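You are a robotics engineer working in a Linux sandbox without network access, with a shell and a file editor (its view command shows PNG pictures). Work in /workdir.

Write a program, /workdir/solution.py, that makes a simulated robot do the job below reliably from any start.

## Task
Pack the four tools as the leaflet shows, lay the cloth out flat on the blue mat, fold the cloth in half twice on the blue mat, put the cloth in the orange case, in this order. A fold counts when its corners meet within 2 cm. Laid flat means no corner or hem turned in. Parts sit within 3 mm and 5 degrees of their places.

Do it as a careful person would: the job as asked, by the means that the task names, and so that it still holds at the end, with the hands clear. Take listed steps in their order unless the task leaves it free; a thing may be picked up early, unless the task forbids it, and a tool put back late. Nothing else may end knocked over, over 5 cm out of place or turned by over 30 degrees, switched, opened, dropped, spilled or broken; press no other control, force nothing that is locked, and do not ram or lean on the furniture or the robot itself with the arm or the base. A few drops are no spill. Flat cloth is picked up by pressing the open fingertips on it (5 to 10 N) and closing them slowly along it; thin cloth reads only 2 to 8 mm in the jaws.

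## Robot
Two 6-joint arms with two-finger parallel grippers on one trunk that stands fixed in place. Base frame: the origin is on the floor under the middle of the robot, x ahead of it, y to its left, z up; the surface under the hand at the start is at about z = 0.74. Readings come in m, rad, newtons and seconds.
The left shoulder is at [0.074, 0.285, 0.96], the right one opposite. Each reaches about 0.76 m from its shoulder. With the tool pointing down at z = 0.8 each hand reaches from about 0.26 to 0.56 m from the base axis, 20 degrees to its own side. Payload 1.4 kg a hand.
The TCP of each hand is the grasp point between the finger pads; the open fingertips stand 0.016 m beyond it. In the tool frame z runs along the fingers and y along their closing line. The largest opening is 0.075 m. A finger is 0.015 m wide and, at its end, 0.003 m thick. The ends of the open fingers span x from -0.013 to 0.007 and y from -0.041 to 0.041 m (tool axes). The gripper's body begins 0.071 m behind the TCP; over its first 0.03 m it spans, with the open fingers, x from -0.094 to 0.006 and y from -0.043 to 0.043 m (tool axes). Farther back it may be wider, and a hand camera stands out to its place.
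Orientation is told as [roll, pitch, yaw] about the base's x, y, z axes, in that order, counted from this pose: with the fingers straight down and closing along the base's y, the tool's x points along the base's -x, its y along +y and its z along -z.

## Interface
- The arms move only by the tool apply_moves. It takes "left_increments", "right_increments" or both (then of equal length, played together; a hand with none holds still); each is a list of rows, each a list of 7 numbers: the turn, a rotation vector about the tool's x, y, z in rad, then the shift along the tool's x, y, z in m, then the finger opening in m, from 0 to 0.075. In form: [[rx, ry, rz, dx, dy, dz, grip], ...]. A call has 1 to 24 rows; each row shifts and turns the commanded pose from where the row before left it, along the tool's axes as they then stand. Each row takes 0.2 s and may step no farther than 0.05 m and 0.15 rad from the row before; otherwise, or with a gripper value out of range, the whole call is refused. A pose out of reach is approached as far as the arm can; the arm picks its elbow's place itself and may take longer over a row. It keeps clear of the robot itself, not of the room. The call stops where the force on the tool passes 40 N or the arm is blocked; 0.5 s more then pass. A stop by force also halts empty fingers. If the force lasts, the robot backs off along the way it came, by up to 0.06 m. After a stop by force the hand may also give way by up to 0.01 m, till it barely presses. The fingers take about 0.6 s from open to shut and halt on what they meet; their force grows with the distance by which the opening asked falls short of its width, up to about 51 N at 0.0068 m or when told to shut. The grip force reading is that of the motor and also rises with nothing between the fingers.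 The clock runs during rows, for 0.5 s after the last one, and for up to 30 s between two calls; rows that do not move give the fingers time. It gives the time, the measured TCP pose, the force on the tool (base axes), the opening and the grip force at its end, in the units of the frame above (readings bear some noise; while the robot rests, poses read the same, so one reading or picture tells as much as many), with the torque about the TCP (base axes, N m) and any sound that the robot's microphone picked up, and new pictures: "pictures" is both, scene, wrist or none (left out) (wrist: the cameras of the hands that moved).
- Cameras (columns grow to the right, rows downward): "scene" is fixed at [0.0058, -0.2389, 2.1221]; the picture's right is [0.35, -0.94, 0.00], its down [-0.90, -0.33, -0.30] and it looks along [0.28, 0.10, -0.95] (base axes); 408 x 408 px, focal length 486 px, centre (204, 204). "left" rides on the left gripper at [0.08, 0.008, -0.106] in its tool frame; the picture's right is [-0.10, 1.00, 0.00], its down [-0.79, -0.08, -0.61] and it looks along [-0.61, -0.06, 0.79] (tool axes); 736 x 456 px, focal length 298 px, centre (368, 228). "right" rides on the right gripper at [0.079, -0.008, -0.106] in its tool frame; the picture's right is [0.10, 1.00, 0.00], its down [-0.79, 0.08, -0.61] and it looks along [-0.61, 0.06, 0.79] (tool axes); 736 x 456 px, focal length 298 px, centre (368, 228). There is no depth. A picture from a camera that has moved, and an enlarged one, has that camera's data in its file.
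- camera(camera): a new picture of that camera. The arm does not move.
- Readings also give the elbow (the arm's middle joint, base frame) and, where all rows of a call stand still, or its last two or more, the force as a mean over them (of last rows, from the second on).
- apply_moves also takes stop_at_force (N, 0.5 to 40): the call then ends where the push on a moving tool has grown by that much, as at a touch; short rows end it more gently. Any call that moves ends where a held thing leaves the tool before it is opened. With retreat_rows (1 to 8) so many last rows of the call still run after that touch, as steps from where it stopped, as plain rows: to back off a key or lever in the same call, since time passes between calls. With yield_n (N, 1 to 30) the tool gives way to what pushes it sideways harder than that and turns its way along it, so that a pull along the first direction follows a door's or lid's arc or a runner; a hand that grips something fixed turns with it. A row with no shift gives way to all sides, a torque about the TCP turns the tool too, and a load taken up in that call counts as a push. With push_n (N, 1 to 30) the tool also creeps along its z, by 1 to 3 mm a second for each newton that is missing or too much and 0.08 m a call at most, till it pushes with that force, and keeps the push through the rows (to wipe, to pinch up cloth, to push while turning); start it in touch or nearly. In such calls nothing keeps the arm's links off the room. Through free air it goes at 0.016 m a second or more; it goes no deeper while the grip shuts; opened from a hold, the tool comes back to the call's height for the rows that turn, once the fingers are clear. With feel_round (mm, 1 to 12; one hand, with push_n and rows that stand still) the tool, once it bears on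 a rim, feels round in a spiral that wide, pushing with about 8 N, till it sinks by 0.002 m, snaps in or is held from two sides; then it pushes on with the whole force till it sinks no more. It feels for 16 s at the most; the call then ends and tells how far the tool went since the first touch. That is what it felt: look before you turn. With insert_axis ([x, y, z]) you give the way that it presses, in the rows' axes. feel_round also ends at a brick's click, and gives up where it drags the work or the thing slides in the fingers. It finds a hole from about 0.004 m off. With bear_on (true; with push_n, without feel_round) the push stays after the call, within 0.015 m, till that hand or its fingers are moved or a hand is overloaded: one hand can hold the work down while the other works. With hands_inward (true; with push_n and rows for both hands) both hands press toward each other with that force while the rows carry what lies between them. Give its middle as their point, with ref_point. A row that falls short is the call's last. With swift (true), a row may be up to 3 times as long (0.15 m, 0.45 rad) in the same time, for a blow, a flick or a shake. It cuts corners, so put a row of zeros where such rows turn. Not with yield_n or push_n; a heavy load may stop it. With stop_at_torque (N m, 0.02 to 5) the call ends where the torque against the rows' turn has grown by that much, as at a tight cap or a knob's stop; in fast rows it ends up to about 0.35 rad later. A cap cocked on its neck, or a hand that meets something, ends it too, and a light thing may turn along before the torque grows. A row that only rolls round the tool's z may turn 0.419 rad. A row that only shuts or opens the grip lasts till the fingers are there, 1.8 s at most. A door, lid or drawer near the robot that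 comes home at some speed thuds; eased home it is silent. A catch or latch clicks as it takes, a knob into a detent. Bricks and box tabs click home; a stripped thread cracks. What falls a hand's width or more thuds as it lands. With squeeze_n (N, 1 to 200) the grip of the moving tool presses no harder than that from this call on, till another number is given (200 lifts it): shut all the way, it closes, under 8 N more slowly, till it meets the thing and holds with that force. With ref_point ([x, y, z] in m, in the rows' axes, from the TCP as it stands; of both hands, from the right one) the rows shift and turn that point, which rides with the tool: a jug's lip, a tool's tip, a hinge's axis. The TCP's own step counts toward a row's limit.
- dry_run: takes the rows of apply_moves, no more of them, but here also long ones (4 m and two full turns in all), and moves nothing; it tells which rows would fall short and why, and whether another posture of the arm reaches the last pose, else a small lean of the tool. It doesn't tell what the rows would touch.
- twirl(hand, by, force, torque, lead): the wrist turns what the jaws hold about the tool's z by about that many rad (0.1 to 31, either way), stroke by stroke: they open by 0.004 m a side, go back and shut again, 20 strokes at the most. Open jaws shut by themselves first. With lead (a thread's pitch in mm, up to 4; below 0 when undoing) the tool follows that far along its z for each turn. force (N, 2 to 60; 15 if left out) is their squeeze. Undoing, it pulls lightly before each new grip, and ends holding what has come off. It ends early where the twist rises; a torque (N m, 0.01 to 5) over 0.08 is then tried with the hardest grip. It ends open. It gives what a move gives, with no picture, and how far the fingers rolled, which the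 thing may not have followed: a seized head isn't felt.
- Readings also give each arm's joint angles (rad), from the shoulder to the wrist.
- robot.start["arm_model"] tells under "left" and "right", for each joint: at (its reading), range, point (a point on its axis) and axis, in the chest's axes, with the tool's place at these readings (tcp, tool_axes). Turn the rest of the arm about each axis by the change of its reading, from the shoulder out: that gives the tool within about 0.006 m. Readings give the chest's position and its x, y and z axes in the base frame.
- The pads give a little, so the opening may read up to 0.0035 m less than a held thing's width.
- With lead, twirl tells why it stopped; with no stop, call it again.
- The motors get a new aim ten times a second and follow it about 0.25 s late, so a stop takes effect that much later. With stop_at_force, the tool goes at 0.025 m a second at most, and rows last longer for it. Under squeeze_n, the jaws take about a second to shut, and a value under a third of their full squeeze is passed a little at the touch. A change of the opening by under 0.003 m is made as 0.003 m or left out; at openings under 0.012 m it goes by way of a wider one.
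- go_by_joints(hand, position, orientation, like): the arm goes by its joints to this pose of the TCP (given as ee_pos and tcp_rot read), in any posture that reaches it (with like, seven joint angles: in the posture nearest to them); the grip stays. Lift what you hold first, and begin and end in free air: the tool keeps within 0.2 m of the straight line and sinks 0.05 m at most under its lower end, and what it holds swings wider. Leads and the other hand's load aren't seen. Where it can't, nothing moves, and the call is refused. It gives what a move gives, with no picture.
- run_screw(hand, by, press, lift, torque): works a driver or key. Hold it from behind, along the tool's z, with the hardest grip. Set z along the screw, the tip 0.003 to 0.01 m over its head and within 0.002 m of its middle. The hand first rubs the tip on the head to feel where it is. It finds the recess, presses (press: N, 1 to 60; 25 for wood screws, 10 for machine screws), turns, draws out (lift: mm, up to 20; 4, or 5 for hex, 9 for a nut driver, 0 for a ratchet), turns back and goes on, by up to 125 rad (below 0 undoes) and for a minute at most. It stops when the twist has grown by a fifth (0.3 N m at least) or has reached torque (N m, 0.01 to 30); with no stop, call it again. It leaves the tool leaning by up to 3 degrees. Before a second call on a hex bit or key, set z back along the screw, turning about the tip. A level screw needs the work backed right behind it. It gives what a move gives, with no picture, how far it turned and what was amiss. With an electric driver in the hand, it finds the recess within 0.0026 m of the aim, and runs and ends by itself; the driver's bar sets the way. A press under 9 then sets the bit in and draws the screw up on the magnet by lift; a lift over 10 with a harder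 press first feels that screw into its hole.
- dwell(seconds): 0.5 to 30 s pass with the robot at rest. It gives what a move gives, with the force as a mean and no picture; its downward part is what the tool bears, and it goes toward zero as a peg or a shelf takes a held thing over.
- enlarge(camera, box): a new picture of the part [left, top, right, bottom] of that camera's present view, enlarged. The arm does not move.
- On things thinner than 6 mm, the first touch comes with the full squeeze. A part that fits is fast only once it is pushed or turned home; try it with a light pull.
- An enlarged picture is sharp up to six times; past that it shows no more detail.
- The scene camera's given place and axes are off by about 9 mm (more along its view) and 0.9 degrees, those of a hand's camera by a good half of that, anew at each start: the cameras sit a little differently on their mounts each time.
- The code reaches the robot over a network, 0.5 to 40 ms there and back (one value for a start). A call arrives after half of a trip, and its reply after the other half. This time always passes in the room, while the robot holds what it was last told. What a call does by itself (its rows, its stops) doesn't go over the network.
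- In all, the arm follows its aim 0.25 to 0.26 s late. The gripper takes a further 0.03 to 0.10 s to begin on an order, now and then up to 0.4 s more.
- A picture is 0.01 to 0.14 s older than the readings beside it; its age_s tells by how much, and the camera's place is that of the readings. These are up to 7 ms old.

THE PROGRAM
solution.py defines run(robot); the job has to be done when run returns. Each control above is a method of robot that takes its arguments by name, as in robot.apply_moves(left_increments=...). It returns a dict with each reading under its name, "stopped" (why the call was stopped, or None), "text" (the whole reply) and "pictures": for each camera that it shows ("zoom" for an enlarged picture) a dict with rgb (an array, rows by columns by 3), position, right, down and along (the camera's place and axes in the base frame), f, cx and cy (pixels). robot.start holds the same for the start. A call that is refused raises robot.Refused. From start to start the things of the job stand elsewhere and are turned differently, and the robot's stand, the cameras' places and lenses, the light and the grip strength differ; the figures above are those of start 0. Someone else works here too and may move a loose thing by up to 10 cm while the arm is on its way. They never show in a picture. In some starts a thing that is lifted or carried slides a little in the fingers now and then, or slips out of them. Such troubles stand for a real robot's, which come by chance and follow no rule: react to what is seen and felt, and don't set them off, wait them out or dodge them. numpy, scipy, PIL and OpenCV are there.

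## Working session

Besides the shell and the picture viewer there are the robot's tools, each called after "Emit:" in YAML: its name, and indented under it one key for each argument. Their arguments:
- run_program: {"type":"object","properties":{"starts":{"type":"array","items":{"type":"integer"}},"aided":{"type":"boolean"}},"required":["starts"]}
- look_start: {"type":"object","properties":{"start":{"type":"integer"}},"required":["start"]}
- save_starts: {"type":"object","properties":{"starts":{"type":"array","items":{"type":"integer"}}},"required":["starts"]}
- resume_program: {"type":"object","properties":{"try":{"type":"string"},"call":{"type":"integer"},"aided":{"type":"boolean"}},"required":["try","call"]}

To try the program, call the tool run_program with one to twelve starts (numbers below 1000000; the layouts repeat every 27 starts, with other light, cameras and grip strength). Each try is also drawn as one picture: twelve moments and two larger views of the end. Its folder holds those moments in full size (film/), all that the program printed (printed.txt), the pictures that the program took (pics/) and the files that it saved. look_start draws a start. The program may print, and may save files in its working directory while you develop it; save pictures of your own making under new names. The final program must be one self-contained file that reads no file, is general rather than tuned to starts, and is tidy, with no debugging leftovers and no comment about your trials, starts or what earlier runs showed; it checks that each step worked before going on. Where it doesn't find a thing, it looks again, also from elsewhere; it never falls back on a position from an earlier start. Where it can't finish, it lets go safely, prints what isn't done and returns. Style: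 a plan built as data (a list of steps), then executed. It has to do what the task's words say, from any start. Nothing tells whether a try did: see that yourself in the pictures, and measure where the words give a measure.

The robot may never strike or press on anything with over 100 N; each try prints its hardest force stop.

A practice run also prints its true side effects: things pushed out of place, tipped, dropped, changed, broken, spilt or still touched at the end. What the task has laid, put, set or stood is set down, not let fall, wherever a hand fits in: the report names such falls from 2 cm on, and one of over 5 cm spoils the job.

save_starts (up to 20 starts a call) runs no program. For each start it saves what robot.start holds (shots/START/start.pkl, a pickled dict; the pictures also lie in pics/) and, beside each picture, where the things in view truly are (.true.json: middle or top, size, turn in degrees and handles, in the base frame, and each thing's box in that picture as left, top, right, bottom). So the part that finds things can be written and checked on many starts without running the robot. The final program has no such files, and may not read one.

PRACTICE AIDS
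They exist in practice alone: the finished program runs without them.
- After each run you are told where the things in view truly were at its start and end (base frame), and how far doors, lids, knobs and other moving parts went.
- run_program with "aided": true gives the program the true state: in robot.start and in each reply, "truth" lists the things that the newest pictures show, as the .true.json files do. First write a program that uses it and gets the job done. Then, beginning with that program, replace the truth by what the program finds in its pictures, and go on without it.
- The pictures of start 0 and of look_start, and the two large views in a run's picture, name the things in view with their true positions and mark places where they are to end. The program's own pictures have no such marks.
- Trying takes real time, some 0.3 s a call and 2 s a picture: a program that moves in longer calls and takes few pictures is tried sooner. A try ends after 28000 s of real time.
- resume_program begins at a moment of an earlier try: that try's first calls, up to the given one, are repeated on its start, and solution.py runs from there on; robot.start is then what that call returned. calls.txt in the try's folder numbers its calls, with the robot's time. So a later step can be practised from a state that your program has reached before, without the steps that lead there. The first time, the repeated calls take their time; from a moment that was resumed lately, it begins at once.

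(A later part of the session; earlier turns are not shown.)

```bash
cd /workdir/dev; cat src/40_rig.py; cat src/05_dbg.py; cat e24.py x0.py
```

```text
# ------------------------------------------------------------------ motion

class Rig:
    """Moves and looks in true coordinates."""

    def __init__(self, robot):
        self.robot = robot
        self.arms = {hand: Arm(hand, robot.start) for hand in SIDE}
        self.mat = None
        self.poses, self.blocks, self.packed, self.sheet = {}, {}, [], None
        self.jammed = self.bumped = False
        DBG.start(self)  #dbg

    def take_in(self, reply):
        for arm in self.arms.values():
            arm.read(reply)

    def play(self, tracks, **options):
        """One call of rows that lead through tracks; tell whether all of them ran."""
        ways = {hand: [(*self.arms[hand].command, self.arms[hand].grip)] + track for hand, track in tracks.items()}
        rows = {hand + "_increments": [np.r_[log_rot(R0.T @ R), R0.T @ (p - p0), np.clip(grip, 0, OPEN)].round(7).tolist()
                                       for (p0, R0, _), (p, R, grip) in zip(way, way[1:])] for hand, way in ways.items()}
        reply = self.robot.apply_moves(pictures="none", **rows, **options)
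        self.take_in(reply)
        shortfalls = {key.split()[0]: str(note) for key, note in reply.items() if "out of reach" in key}
        notes = " ".join([reply["stopped"] or "", *shortfalls.values()])
        last = min(map(int, re.findall(r"row (\d+)", notes)), default=24)
        for hand, way in ways.items():
            arm = self.arms[hand]
            (p0, R0, _), (p, R, arm.grip) = way[:max(last, 1) + 1][-2:]
            short = re.search(r"short by ([\d.]+) m", shortfalls.get(hand, ""))
            share = min(float(short[1]) / (norm(p - p0) + 1e-9), 1) if short else 0
            arm.command = arm.reading if reply["stopped"] else (p + share * (p0 - p), R @ exp_rot(share * log_rot(R.T @ R0)))
            arm.adrift |= bool(notes.strip())
        self.jammed, self.bumped = "other arm" in notes, "outside" in notes or "force" in notes
        return not notes.strip()

    def follow(self, tracks, rest=0, **options):
        """Follow lists of (reading position, reading axes, opening), one list a hand; tell whether all of it ran."""
        tracks = {hand: track + track[-1:] * rest for hand, track in tracks.items()}
        return all(self.play({hand: track[first:first + 24] for hand, track in tracks.items()}, **options)
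                   for first in range(0, len(next(iter(tracks.values()))), 24))

    def recover(self):
        """After a call that was cut short, in free air: part jammed arms, and tell the robot where its aim is taken to be."""
        if self.jammed:
            self.follow({hand: [(arm.command[0] + [0.0, 0.02 * SIDE[hand], 0.008], arm.command[1], arm.grip)]
                         for hand, arm in self.arms.items()})
        for hand, arm in self.arms.items():
            if arm.adrift:
                p, R = arm.command
                try:
                    self.take_in(self.robot.go_by_joints(hand=hand, position=p.tolist(), like=arm.angles,
                                                         orientation=Rotation.from_matrix(R @ DOWN).as_euler("xyz").tolist()))
                    arm.adrift = False
                except self.robot.Refused as refusal:
                    DBG.log("!! refused", refusal)  #dbg
                    continue

    def trace(self, stops, step=0.035, rows=1, **options):
        """Take hands straight from stop to stop; each maps a hand to its true (position, axes, opening or None)."""
        tracks = {hand: [] for hand in stops[0]}
        last = {hand: (*self.arms[hand].command, self.arms[hand].grip) for hand in tracks}
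        for stop in stops:
            ways, count = {}, rows
            for hand, (p, R, grip) in stop.items():
                before, q = last[hand], self.arms[hand].joints_for(np.asarray(p, float), R)
                if joint_room(q) < -0.02:
                    raise Trouble("a pose is out of the %s arm's reach" % hand)
                last[hand] = (*forward(hand, q)[:2], before[2] if grip is None else grip)
                shift, turn = last[hand][0] - before[0], log_rot(before[1].T @ last[hand][1])
                ways[hand] = before, shift, turn, last[hand][2] - before[2]
                count = max(count, int(np.ceil(max(norm(shift) / step, norm(turn) / 0.14))))
            for hand, ((p, R, grip), shift, turn, widening) in ways.items():
                tracks[hand] += [(p + u * shift, R @ exp_rot(u * turn), grip + u * widening)
                                 for u in np.linspace(0, 1, count + 1)[1:]]
        return self.follow(tracks, **options)

    def go(self, hand, p, R, grip=None, **options):
        return self.trace([{hand: (p, R, grip)}], **options)

    def set_grip(self, hand, grip, rows=1, **options):
        arm = self.arms[hand]
        return self.follow({hand: [(*arm.command, width) for width in np.linspace(arm.grip, grip, rows + 1)[1:]]},
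                           **options)

    def nudge(self, hand, shift, rows):
        """Shift a hand's command, which keeps the offset at which the soft arm follows it."""
        arm = self.arms[hand]
        return self.follow({hand: [(arm.command[0] + share * shift, arm.command[1], arm.grip)
                                   for share in np.linspace(0, 1, rows + 1)[1:]]}, rest=1)

    def settle(self, poses, within=0.0008, tries=4):
        """Correct the commands till the hands truly rest at their poses."""
        for _ in range(tries):
            tracks = {}
            for hand, (p, R) in poses.items():
                arm = self.arms[hand]
                shift, turn = p - arm.pose[0], log_rot(R @ arm.pose[1].T)
                DBG.log("settle", hand, np.round(shift * 1000, 1), np.round(np.degrees(turn), 1))  #dbg
                if norm(shift) > within or norm(turn) > 20 * within:
                    share = min(0.9, 0.03 / (norm(shift) + 1e-9), 0.1 / (norm(turn) + 1e-9))
                    tracks[hand] = [(arm.command[0] + share * shift, exp_rot(share * turn) @ arm.command[1], arm.grip)]
            if not tracks:
                break
            self.follow(tracks)

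    def look(self, hand, window=None, learn=True):
        """A picture from a hand's camera, placed by the arm's model and, where it shows, by the mat."""
        arm = self.arms[hand]
        if window is None:
            picture = self.robot.camera(camera=hand)["pictures"][hand]
        else:
            picture = self.robot.enlarge(camera=hand, box=[int(round(b)) for b in window])["pictures"]["zoom"]
        view = View(picture, arm.gain)
        view.p, view.R, slopes = arm.camera(arm.q, arm.travel)
        other = self.arms[OTHER[hand]]
        links = [centre + box(*[(-radius, radius)] * 3) * 0.8 for centre, radius in zip(other.balls, BALL_RADII)]
        solids = arm.solids(False) + other.solids(True) + links[len(HAND_BALLS):] + [PLATFORM]
        view.blocked = grown(view.shadow(solids), view.f / 45)
        if learn and window is None and self.mat is not None:
            before = view.p, view.R  #dbg
            evidence = register(view, self.mat, slopes @ arm.spread @ slopes.T + 2 * VIEW_SPREAD)
            DBG.log("register", hand, evidence is not None, np.round((view.p - before[0]) * 1000, 1), np.round(np.degrees(log_rot(view.R @ before[1].T)), 2))  #dbg
            if evidence:
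                arm.learn(view, evidence)
        DBG.view(hand, view, picture)  #dbg
        return view

    def room(self, pose, balls, opening, blocks):
        """The least gap between an arm, in each of many postures, and some blocks."""
        p, R, count, gap = pose[0], pose[1], len(HAND_BALLS), np.ones(len(balls))
        for block in blocks:
            gaps = block.distance(balls[:, :-3]) - BALL_RADII[:-3]
            of_hand = gaps[:, :count].min(1)
            near = of_hand < 0.025 + opening / 2
            of_hand[near] = block.distance(carried(hand_points(round(opening * 1000)), p[near], R[near])).min(1)
            gap = np.min([gap, of_hand, gaps[:, count:].min(1)], 0)
        return gap

    def gaps(self, postures, opening, skip=(), commands=None):
        """For many postures of one arm or both: each arm's room, and the gap between the arms.

        The robot keeps clear of itself where it reckons its commanded postures to be, so those gaps count too.
        """
        found, balls, count = [], {}, len(HAND_BALLS)
        blocks = BODY + [block for name, some in self.blocks.items() if name not in skip for block in some]
        for hand, arm in self.arms.items():
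            pose = arm.true_pose(np.reshape(postures.get(hand, arm.q), (-1, 6)))
            reckoned = forward(hand, np.reshape((commands or postures).get(hand, arm.q), (-1, 6)))
            true, told = balls[hand] = np.array([link_balls(*pose), link_balls(*reckoned)])
            if hand in postures:
                own = np.concatenate([told[:, -6:], reckoned[2][:, :1], reckoned[2][:, :1] - 0.08 * UP], 1)
                found.append(np.min([ball_gap(told[:, :count], own, BALL_RADII[:count, None] + 0.045),
                                     carried(HAND_CORNERS, *pose[:2])[..., 2].min(1) - MAT_Z + 0.008,
                                     self.room(pose, true, opening, blocks), self.room(reckoned, told, opening, BODY)], 0))
                if arm.load is not None and not skip:
                    load = carried(arm.load, *pose[:2])
                    found.append(np.min([block.distance(load) for block in blocks] + [load[..., 2] - TABLE_Z - 0.018], (0, 2)))
        if not set(skip) & set(SIDE):
            found.append(ball_gap(*balls.values(), BALL_RADII[:, None] + BALL_RADII).min(0))
        return np.stack(found, -1).reshape(next(iter(postures.values())).shape[:-1] + (-1,))

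    def lack(self, postures, opening, skip=(), gap=0.018, slack=0.07, commands=None):
        """How much postures lack room or reach: zero if they have plenty, one if they have none to spare."""
        reach = np.stack([joint_room(q) for q in (commands or postures).values()], -1)
        gaps = self.gaps(postures, opening, skip, commands)
        return norm(np.maximum(1 - np.concatenate([gaps / gap, reach / slack], -1), 0))

    def posed(self, wishes, last=None, opening=0.0, **options):
        """Poses for {hand: (fingertips, attitude)} that have room, with attitudes near these and the last ones.

        Gives the poses by hand, and how much they lack room.
        """
        tips, wanted = (np.array(values, float) for values in zip(*wishes.values()))
        last = np.array([attitude((last[hand] if last else self.arms[hand].pose)[1]) for hand in wishes])
        outward = bearing(tips - [shoulder(hand) for hand in wishes])
        last[:, 0] = outward + wrap(last[:, 0] - outward)
        wanted[:, 0] = np.clip(last[:, 0] + wrap(wanted[:, 0] - last[:, 0]), outward - 1.95, outward + 1.95)

        def poses(angles):
            axes = aim(*parts(angles))
            return {hand: (tips[k] - TIP * axes[..., k, :, 2], axes[..., k, :, :]) for k, hand in enumerate(wishes)}

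        def lack(angles):
            return self.lack({hand: self.arms[hand].joints_for(*pose) for hand, pose in poses(angles).items()},
                             opening, **options)

        def cost(angles):
            return ((angles - wanted) ** 2 + 0.5 * (angles - last) ** 2).sum((1, 2)) + 6 * lack(angles) ** 2

        best = minimise(cost, np.linspace(wanted, last, 4), 0.3)
        return poses(best), lack(best)

    def carry(self, stops, grip=None, skip=(), **options):
        """Take hands through stops of {hand: (fingertips, attitude)}, leaning and turning them where room needs it."""
        goals, poses = [], None
        for stop in stops:
            poses, lack = self.posed(stop, poses, max(grip or 0, *(self.arms[hand].grip for hand in stop)), skip=skip)
            if lack > 0.7: DBG.log("tight", round(lack, 2), {h: (np.round(g[0], 3).tolist(), np.round(np.degrees(attitude(g[1]))).tolist(), round(joint_room(self.arms[h].joints_for(*g)), 2)) for h, g in poses.items()}, np.round(self.gaps({h: self.arms[h].joints_for(*g) for h, g in poses.items()}, 0), 3))  #dbg
            if lack > 1.5:
                raise Trouble("the arms have no room for a move")
            goals.append({hand: (*pose, grip) for hand, pose in poses.items()})
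        for _ in range(3):
            if self.trace(goals, **options):
                return
            self.recover()
            away = [sum(norm(p - self.arms[hand].pose[0]) for hand, (p, _, _) in goal.items()) for goal in goals]
            goals = goals[min(int(np.argmin(away)) + 1, len(goals) - 1):]
        raise Trouble("the arms were stopped on their way")

    def shift(self, hands, *steps, **options):
        """Move fingertips to offsets from where they are, keeping the hands' attitudes where there is room."""
        now = {hand: (self.arms[hand].tip, attitude(self.arms[hand].pose[1])) for hand in hands}
        self.carry([{hand: (tip + step, angles) for hand, (tip, angles) in now.items()} for step in steps], **options)

    def viewpoint(self, hand, points, distances, upright=1.0, away_from=(), lowest=0.84, count=4000):
        """A tool pose from which the hand's camera sees points well, from other directions than the given eyes."""
        arm = self.arms[hand]
        points = np.asarray(points, float)
        middle = points.mean(0)
        lens_p, lens_R = arm.lens()
        draw = np.random.default_rng(len(away_from)).uniform
        heading = bearing(middle - shoulder(hand)) + draw(-1.0, 1.0, count)
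        angles = np.c_[heading, -draw(-0.5, 1.2, count), draw(-1.3, 1.3, count) * draw(0, 1, count)]
        axes = Rotation.from_euler("ZYZ", angles).as_matrix() @ DOWN
        camera = View({"rgb": np.zeros((456, 736, 3)), "f": 297.6, "cx": 368, "cy": 228, "position": lens_p,
                       **dict(zip(("right", "down", "along"), lens_R.T))}, 1.0)
        camera.blocked = grown(camera.shadow(finger_solids(arm.grip) + HAND_BODY), 12)
        spot = lens_p + unit(camera.sight(draw((200, 30), (536, 260), (count, 2))) @ lens_R.T) * draw(
            *distances, (count, 1))
        tcp = middle - np.einsum("nij,nj->ni", axes, spot)
        eyes = tcp + axes @ lens_p
        pixels = camera.pixels(np.einsum("nji,nmj->nmi", axes, points - tcp[:, None]))
        seen = camera.free(pixels) & ((pixels > 12) & (pixels < camera.size - 12)).all(-1)
        rays = unit(points - eyes[:, None])
        ledge = (PLATFORM[-1, 2] - eyes[:, None, 2]) / np.minimum(rays[..., 2], -1e-3)
        seen &= (eyes[:, None, 0] + ledge * rays[..., 0] > PLATFORM[-1, 0] + 0.01) | (points[:, 2] > PLATFORM[-1, 2])
        for centre, radius in zip(self.arms[OTHER[hand]].balls, BALL_RADII):
            depth = np.einsum("nmi,ni->nm", rays, centre - eyes)
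            seen &= (norm(centre - eyes)[:, None] ** 2 - depth ** 2 > radius ** 2) | (depth < 0)
        score = (4 * seen.mean(1) + 2 * upright * -rays[..., 2].mean(1) - 0.5 * norm(eyes - middle) / distances[1]
< truncated 69 characters >s[:, 2]))
        for eye in away_from:
            score += 2 * np.minimum(norm(unit(eyes - middle) - unit(eye - middle)), 0.5)
        postures = arm.joints_for(tcp, axes)
        order = [i for i in np.argsort(-score) if tcp[i, 2] > lowest and eyes[i, 0] > 0.2 and joint_room(postures[i]) > 0.05]
        for first in range(0, len(order), 100):
            some = np.array(order[first:first + 100])
            for i in some[self.gaps({hand: postures[some]}, arm.grip).min(1) > 0.03]:
                DBG.log("viewpoint", hand, np.round(tcp[i], 2), np.round(angles[i], 2), seen[i].mean())  #dbg
                return tcp[i], axes[i]
        raise Trouble("no place to look from")

    def route(self, goals, opening):
        """Postures, by step and hand, that lead through free air to the goals' poses; None if no way is found."""
        arms = [self.arms[hand] for hand in goals]
        start = np.array([inverse(arm.hand, *arm.command) for arm in arms])
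        end = np.array([arm.joints_for(np.asarray(p, float), R) for arm, (p, R, _) in zip(arms, goals.values())])

        def way(detours, count):
            bends = np.maximum(1 - 3 * np.abs(np.linspace(0, 1, count)[:, None] - [1 / 3, 2 / 3]), 0)
            return np.linspace(start, end, count) + np.einsum("ck,...khj->...chj", bends, detours)

        def spare(postures):
            """How far each step is from having too little room, which may be less near a tight start or end."""
            by_hand = dict(zip(goals, np.moveaxis(postures, -2, 0)))
            heights = [self.arms[hand].true_pose(q)[0][..., 2:] - MAT_Z - 0.035 for hand, q in by_hand.items()]
            gaps = np.concatenate([self.gaps(by_hand, opening), joint_room(postures) / 2, *heights], -1)
            run = 0.04 * np.cumsum(np.abs(np.diff(postures, axis=-3, prepend=postures[..., :1, :, :])).max((-1, -2)), -1)
            need = np.minimum(gaps[..., :1, :] + run[..., None], gaps[..., -1:, :] + (run[..., -1:] - run)[..., None])
            return (gaps - np.minimum(need, 0.025) + 0.004).min(-1), gaps.min(-1)

        def cost(detours):
            postures = way(detours, 22)
            length = norm(np.diff(postures, axis=1) * [1.5, 1.5, 1.5, 1, 1, 0.7]).max(-1).sum(-1)
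            return length + 60 * np.maximum(-spare(postures)[0], 0).sum(-1)

        best = np.zeros((2,) + start.shape)
        if spare(way(best, 40))[0].min() < 0:
            lifts = np.array([[inverse(arm.hand, forward(arm.hand, q)[0] + 0.03 * UP, forward(arm.hand, q)[1]) - q
                               for arm, q in zip(arms, postures)] for postures in (start, end)]).clip(-0.2, 0.2)
            waits = np.array([start - end, end - start]) / 3
            seeds = [high * lifts + waits * np.reshape(wait, (2, 1, 1)) for high in (0, 1.5, 3, 5)
                     for wait in itertools.product((0, 1), repeat=2)]
            for spread in (0.15, 0.5):
                best = minimise(cost, seeds + [best], spread, rounds=4, count=40)
                if spare(way(best, 40))[0].min() > -0.006:
                    break
        postures = way(best, 121)
        margin, gaps = spare(postures)
        DBG.log("travel", list(goals), round(np.abs(best).max(), 2), round(margin.min(), 3), round(gaps.min(), 3))  #dbg
        return postures if margin.min() > -0.012 and gaps.min() > min(0.003, gaps[[0, -1]].min() - 0.006) else None

    def travel(self, goals, rest=0, parking=False):
        """Take hands through free air to their true (position, axes, opening or None), keeping clear of things."""
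        grips = {hand: self.arms[hand].grip if grip is None else grip for hand, (_, _, grip) in goals.items()}
        for attempt in range(3):
            self.recover()
            postures = self.route(goals, max(*grips.values(), *(self.arms[hand].grip for hand in goals)))
            if postures is None:
                idle = [hand for hand in SIDE if not self.arms[hand].holding and (len(goals) == 2 or hand not in goals)]
                if attempt >= len(idle) or parking:
                    break
                self.park(idle[attempt])
                continue
            poses = [forward(hand, postures[:, k])[:2] for k, hand in enumerate(goals)]
            picked = [0]
            for i in range(1, len(postures)):
                if i + 1 == len(postures) or any(
                        norm(p[i + 1] - p[picked[-1]]) > 0.046 or norm(log_rot(R[picked[-1]].T @ R[i + 1])) > 0.145
                        for p, R in poses):
                    picked.append(i)
            if self.follow({hand: [(p[i], R[i], grips[hand]) for i in picked[1:]] for hand, (p, R) in zip(goals, poses)},
                           rest=rest):
                return
            if self.bumped and not self.jammed:
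                break
        raise Trouble("no clear way for the %s arm" % " and ".join(goals))

    def park(self, hand):
        y = 0.42 if hand == "left" else -0.3 if self.mat is None else max(self.mat[1] - 0.48, -0.42)
        self.travel({hand: (np.array([0.3, y, 1.0]), aim(0.2 * SIDE[hand], 0.3), None)}, parking=True)

    def survey(self, hand, points, distances, **options):
        self.travel({hand: (*self.viewpoint(hand, points, distances, **options), None)}, rest=1)
        return self.look(hand)


np.set_printoptions(legacy='1.25',suppress=True,linewidth=200)
import pickle as _pickle, time as _time, json as _json
def _freeze(o):
    if isinstance(o,dict): return {k:_freeze(v) for k,v in o.items()}
    if type(o) in(list,tuple): return type(o)(_freeze(v) for v in o)
    if globals().get(type(o).__name__) is type(o) and hasattr(o,'__dict__'): return {'__cls__':type(o).__name__,**_freeze(vars(o))}
    return o
def _thaw(o):
    if isinstance(o,dict):
        d={k:_thaw(v) for k,v in o.items()}
        if '__cls__' in d:
            c=globals()[d.pop('__cls__')];x=c.__new__(c);vars(x).update(d);return x
        return d
    if type(o) in(list,tuple): return type(o)(_thaw(v) for v in o)
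    return o
class _Proxy:
    def __init__(s,r): s._r=r; s.start=r.start; s.Refused=r.Refused
    def __getattr__(s,n):
        f=getattr(s._r,n)
        def g(**k):
            t=_time.time(); r=f(**k); DBG.n+=1; DBG.real+=_time.time()-t
            if r.get('truth'):
                for x in r['truth']: DBG.truth[x['name']]=x
            if 'time_s' in r: DBG.t=r['time_s']
            odd=[f'{a}: {r[a]}' for a in r if 'out of reach' in a or 'sound' in a or 'heard' in a]
            if r.get('stopped'): odd.append('STOP '+r['stopped'])
            if odd and n!='dry_run': DBG.log('!!',*odd)
            return r
        return g
class _Dbg:
    f=None;n=0;t=0;real=0;truth={};k=0;t0=_time.time()
    def start(s,rig):
        s.rig=rig; s.raw=rig.robot; s.scene=getattr(s,'scene',None) or rig.robot.start['pictures']['scene']; rig.robot=_Proxy(rig.robot); s.f=open('dbg.txt','w')
        for x in rig.robot.start.get('truth') or []: s.truth[x['name']]=x
    def log(s,*a):
        print(f'[{s.n} {s.t:.0f}s {_time.time()-s.t0:.0f}r]',*a,file=s.f,flush=True)
    def view(s,hand,v,pic):
        a=s.rig.arms.get(hand)
        d=dict(hand=hand,n=s.n,p=v.p,R=v.R,f=v.f,centre=v.centre,gain=v.gain,mat=s.rig.mat,truth=dict(s.truth))
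        if a: d.update(pose=a.pose,lens=a.lens(),opening=a.opening,q=a.q,model=a.model,poses={h:(b.pose,b.opening) for h,b in s.rig.arms.items()})
        _pickle.dump(d,open(f'v{s.n:04d}.pkl','wb')); v.n=s.n
    def off(s,name,pose):
        t=s.truth.get(name)
        if not t or 'blue mat' not in s.truth: return ''
        p,R=pose;c=np.array([0.037,0,0.018]) if name=='service case' else np.array([0,0,t['size'][2]/2]);m=s.rig.mat;q=p+R@c
        q=place((0,0,-m[2]),q-[m[0],m[1],0])+[*s.truth['blue mat']['top'][:2],0];yaw=np.degrees(bearing(R[:,0])-m[2])-t['yaw']-90*(name!='dusting brush')
        return f"off {np.round((q-t['centre'])*1000,1)} {wrap(yaw,180)*(name[-5:] not in 'spray torch'):.1f}"
    def shape(s,v,shape,pose):
        g=np.indices(v.size//2).reshape(2,-1).T*2.0;m=(shape.beyond(v,g,pose)<0).reshape(v.size//2).T;im=np.clip(v.rgb*1.5,0,255)[::2,::2].copy();im[m&~grown(m,-1)]=255;im[v.blocked[::2,::2]]*=0.5
        s.image(shape.name[-4:],im)
    def rel(s,name):
        t=s.truth.get(name);c=s.truth.get('service case')
        return f"true {np.round((np.array(t['centre'])-c['centre']+[0.037,0,0.014-t['size'][2]/2])*1000).astype(int)} yaw {t['yaw']} tilt {t['tilt']}" if t and c else ''
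    def cloth(s,tag):
        c=s.truth.get('cloth')
        if c: s.log('cloth',tag,(np.array(c['own_corners'])*1000).round().astype(int).tolist(),c['lies_open'],c['top_z'])
    def image(s,name,im):
        cv2.imwrite(f'd{s.n:04d}_{name}.jpg',np.clip(im,0,255).astype(np.uint8)[...,::-1] if im.ndim==3 else np.clip(im,0,255).astype(np.uint8),[cv2.IMWRITE_JPEG_QUALITY,90])
    def begin(s,rig,robot): return rig,0
    def dump(s,name,obj): _pickle.dump(_freeze(obj),open(f'{name}{s.n:04d}.pkl','wb'))
    def checkpoint(s,**extra):
        s.rig.robot.dwell(seconds=0.5)
        st=dict(arms={h:vars(a) for h,a in s.rig.arms.items()},rig={k:v for k,v in vars(s.rig).items() if k not in('robot','arms','reply','sheet')},n=s.n,t=s.t,extra=extra,truth=s.truth,scene=dict(position=s.scene['position']))
        _pickle.dump(_freeze(st),open(f'state{s.n:04d}.pkl','wb')); s.log('checkpoint',s.n,*extra)
    def resume(s,robot,path):
        st=_thaw(_pickle.load(open(path,'rb')));rig=Rig.__new__(Rig);vars(rig).update(st['rig']);rig.robot=robot;rig.jammed=False;rig.arms={}
        for h,d in st['arms'].items(): rig.arms[h]=Arm.__new__(Arm);rig.arms[h].adrift=False;vars(rig.arms[h]).update(d)
        rig.blocks={k:b if type(b) is list else [b] for k,b in rig.blocks.items()};rig.sheet=None;rig.bumped=False;vars(rig).setdefault('poses',{});vars(rig).setdefault('packed',[]);[vars(a).setdefault('load',None) for a in rig.arms.values()]
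        s.truth=st['truth'];s.n=st['n'];s.scene=st['scene'];s.start(rig)
        return rig,st['extra']
DBG=_Dbg()

def _guard(f):
    def run(robot):
        try: f(robot)
        except Exception as e:
            import traceback;DBG.log(traceback.format_exc());print('EXC',repr(e)[:100],[x.lineno for x in traceback.extract_tb(e.__traceback__)])
    return run
def where(e):
    import traceback;return [f'{x.name}:{x.lineno}' for x in traceback.extract_tb(e.__traceback__)][1:]
def truth_things(rig):
    T=DBG.truth;fence(rig);rig.blocks.pop('unseen');d=rig.mat[:2]-T['blue mat']['top'][:2]
    if 'case leaflet' in T:
        l=T['case leaflet'];rig.blocks[LEAFLET.name]=[Block((*(l['centre'][:2]+d),np.radians(l['yaw']+90)),LEAFLET_HALF,LEAFLET_TOP,radius=0.006,lean=LEAFLET_LEAN)]
    rig.packed=[t.name for t in TOOLS];note_case(rig,standing(rig.mat[:2]+[-0.072,-0.335],0))
    for t in TOOLS:
        if t.name in T: rig.blocks['loose '+t.name]=t.blocks(standing(T[t.name]['centre'][:2]+d,np.radians(T[t.name]['yaw']+90*(t.name!='dusting brush'))))
def _begin(rig,robot):
    if type(robot).__name__!='Mock' and cached(rig,robot): fence(rig);rig.park('left')
    else: calibrate(rig);DBG.dump('calib',dict(arms={h:vars(a) for h,a in rig.arms.items()},rig=dict(mat=rig.mat),truth=DBG.truth,scene=dict(position=DBG.scene['position'])))
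    truth_things(rig)
    return rig,8
DBG.begin=_begin
_w0=watch_mat
def watch_mat(rig):
    if DBG.t>LIMIT and _sys._getframe(1).f_code.co_name=='spread_cloth': raise RuntimeError('time')
    return _w0(rig)
import sys as _sys
def _stow(rig):
    c=at(rig.sheet.square(SPINEWARD)[0],MAT_Z)+box((-0.03,0.03),(-0.03,0.03),(0,))
    try:
        v=rig.survey('right',c,(0.15,0.2),upright=2,lowest=0.79)
        rig.survey('right',c,(0.14,0.2),upright=-0.5,lowest=0.78,away_from=[v.p])
    except Trouble as e: DBG.log('no peek',e)
    stow_cloth(rig)
PLAN[11]=(PLAN[11][0],_stow,3)
def _check(rig):
    try: check_case(rig)
    except Trouble as e: print('check:',e);DBG.log('TROUBLE',e)
    DBG.cloth('end')
PLAN[12]=(PLAN[12][0],_check,4)
LIMIT=440
import glob as _glob
def cached(rig,robot):
    for f in sorted(_glob.glob('/workdir/runs/*/calib*.pkl'))[::-1]+_glob.glob('/workdir/runs/011_start*/state0028.pkl'):
        st=_thaw(_pickle.load(open(f,'rb')))
        if np.allclose(st['scene']['position'],robot.start['pictures']['scene']['position']):
            for h,a in rig.arms.items():
                for k in('model','spread','sightings'): setattr(a,k,st['arms'][h][k])
            rig.mat=st['rig']['mat'];DBG.truth.update({**st['truth'],**DBG.truth});return True
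def find_state(robot):
    best=None
    for f in sorted(_glob.glob('/workdir/runs/*/state*.pkl'))[::-1][:600]:
        st=_pickle.load(open(f,'rb'))
        d=sum(norm(st['arms'][h]['reading'][0]-robot.start[h+'_ee_pos']) for h in SIDE)+abs(st.get('t',robot.start['time_s'])-robot.start['time_s'])*0.002
        if d<0.003 and (best is None or d<best[0]): best=d,f
    print(best[1][-32:]);return DBG.resume(robot,best[1])
def resync(rig):
    for h,a in rig.arms.items():
        p,R=a.reading;r=rig.robot.go_by_joints(hand=h,position=[float(x) for x in p],orientation=[float(x) for x in Rotation.from_matrix(R@DOWN).as_euler('xyz')]);a.command=(p,R);a.read(r)
def blocks(rig):
    _blocks(rig);rig.blocks={k:b if type(b) is list else [b] for k,b in rig.blocks.items()}
def _blocks(rig):
    rig.blocks.pop('case',None);T=DBG.truth;l=T['case leaflet'];rig.blocks['leaflet']=Block([*l['centre'][:2],np.radians(l['yaw']+90)],(0.0965,0.21),1.005,lean=0.4)
    c=np.array(T['service case']['centre'][:2])
    for k,(d,h) in enumerate((((0,.104),(.143,.002)),((0,-.104),(.143,.002)),((-.141,0),(.002,.106)),((.104,0),(.039,.106)))): rig.blocks['case%d'%k]=Block([*(c+d),0],h,0.776)
    rig.blocks['packed']=Block([c[0]+0.102,c[1],0],(0.026,0.095),0.85)
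    rig.blocks['tray']=Block([rig.mat[0]+0.02,rig.mat[1]+0.585,0],(0.085,0.065),0.77)
    rig.blocks.pop('tools',None)
    for n,r,t in(('screen spray',0.018,0.847),('module puller',0.03,0.805),('dusting brush',0.021,0.83),('pocket torch',0.014,0.825)):
        if n in T: rig.blocks[n]=Block([*T[n]['centre'][:2],0],(0,0),t,radius=r)
VIEWS=[[0.41, 0.04, 0.9, 0.27, 0.5, -0.08],[0.35, 0.15, 0.9, 1.16, 0.52, 0.67],[0.36, 0.34, 0.89, -0.09, -0.21, 0.6],[0.3, 0.19, 0.95, 1.44, -0.1, 0.42],[0.5, 0.26, 0.95, 0.73, 0.24, 0.95],[0.39, 0.3, 0.9, 1.43, 0.63, -0.62]]
def park0(rig,h): rig.park(h)
def calibrate0(rig,robot,hands=('right','left')):
    rig.mat=m=find_mat([View(robot.start['pictures'][c]) for c in('scene','left','right')])
    if DBG.truth: rig.mat=m=np.r_[DBG.truth['blue mat']['top'][:2],0]
    for h in SIDE: rig.look(h)
    park0(rig,'left')
    for h in hands:
        s=SIDE[h]
        for c in VIEWS:
            rig.travel({h:([c[0]+0.5*(m[0]-0.41),m[1]*0.8+s*c[1],c[2]],aim(-s*c[3],c[4],0,-s*c[5]),None)},rest=1)
            rig.look(h)
        if h!=hands[-1]: park0(rig,h)
    DBG.dump('calib',dict(arms={h:vars(a) for h,a in rig.arms.items()},rig=dict(mat=rig.mat),truth=DBG.truth,scene=dict(position=DBG.scene['position'])))
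```

```bash
cd /workdir/dev; cat q16.py; python q16.py 2>&1 | tail -40; cat q9.py | head -60
```

```text
from q9 import *
def ev(run):
    return [(int(l[1:].split()[0]),l.split('] ',1)[1].strip()) for l in open(rundir(run)+'/dbg.txt') if l.startswith('[')]
SL=SLANT
if __name__=='__main__':
  for r in runs(int(sys.argv[1])):
    E=ev(r)
    for i,(n,l) in enumerate(E):
        if l!='FLAT': continue
        j=next((k for k in range(i,len(E)) if E[k][1].startswith(('cloth once','cloth failed'))),None)
        if j is None: continue
        C=cornersof(E[i+1][1]);pin=[x for _,x in E[i:j] if x.startswith('PINCH')]
        print(r[-3:],n,'flat z',(C[:,2]-743).astype(int).tolist(),'len',norm(np.roll(C,-1,0)-C).astype(int).tolist(),E[i-1][1][6:].split('] 0')[0][:70],[x for _,x in E[i:j] if x.startswith('shut')][0][5:].replace("'",'').replace('.0,',',').replace('.0]',']'))
        for _,x in E[i+2:j+1]:
            if x.startswith(('cloth laid','cloth once')):
                C=cornersof(x);u=C[:,:2]@left_of(SL);o=np.argsort(u);s=''
                for a,b in (o[:2],o[2:]):
                    a,b=(a,b) if C[a,:2]@SL<C[b,:2]@SL else (b,a);d=C[b]-C[a];s+=' | along %d across %d z %d %d'%(d[:2]@SL,d[:2]@left_of(SL),C[a,2]-743,C[b,2]-743)
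                print('    ',x[6:10],s,E[j+2][1] if 'once' in x and j+2<len(E) else '')
Traceback (most recent call last):
  File "/workdir/dev/q16.py", line 6, in <module>
    for r in runs(int(sys.argv[1])):
                      ~~~~~~~~^^^
IndexError: list index out of range
from tools import *
def cornersof(l): return np.array(eval(re.search(r'\[\[.*\]\]',l)[0]),float)
def gaps(C,n):
    D=norm(C[:,None]-C)
    return D.max() if n==2 else min(max(D[0,1],D[2,3]),max(D[0,3],D[1,2]))
def brief(run):
    o=[]
    for l in open(rundir(run)+'/dbg.txt'):
        if not l.startswith('['): continue
        n=l[1:].split()[0];real=l.split(']')[0].split()[-1];l=l.split('] ',1)[-1].strip()
        if l.startswith('PINCH'): o.append(''.join(m[0]+('+' if float(m[1])>0.0006 else '-') for m in re.findall(r"'(l|r)\w+': \(([\d.]+)",l)))
        elif l.startswith('edge ['): o.append('E'+('+' if l.endswith(' 1.0') else '-')+'d'*('True' in l))
        elif l.startswith('apex'): o.append('apex'+l.split()[1][1:])
        elif l.startswith('cloth rel'): o.append('r'+l.split()[-2][1:])
        elif l.startswith('slide'): x,y=[float(v) for v in re.findall(r'-?\d+\.?\d*',l)[:2]];o.append(('x%+d'%(x*1000) if abs(x)>abs(y) else 'y%+d'%(y*1000))+'!'*('False' in l))
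        elif l.startswith('cloth stro'): o[-1]+='>'+l.split()[-2][2:]
        elif l.startswith('TROUB'): o.append('T:'+l[8:].split('[')[0].replace('the ',''))
        elif l.startswith('checkp'): o.append(f'|{n}|')
        elif l.startswith('FLAT'): o.append('FLAT')
        elif l.startswith('beneath'): o.append('b'+l.split()[1])
        elif l.startswith('cloth once'): o.append('ONCE%d'%gaps(cornersof(l),1))
        elif l.startswith('cloth twice'): o.append('TWICE%d'%gaps(cornersof(l),2))
        elif l.startswith('cloth stowed'): o.append('STOW%d'%gaps(cornersof(l),2))
        elif l.startswith('!!'): o.append('!'+('slip' if 'left the tool' in l else 'arm' if 'other arm' in l else 'body' if "robot's body" in l else 'far' if 'out of reach' in l else l[3:60]))
    print(run[-3:],' '.join(o),real)
if __name__=='__main__':
    for r in runs(int(sys.argv[1])): brief(r)
```

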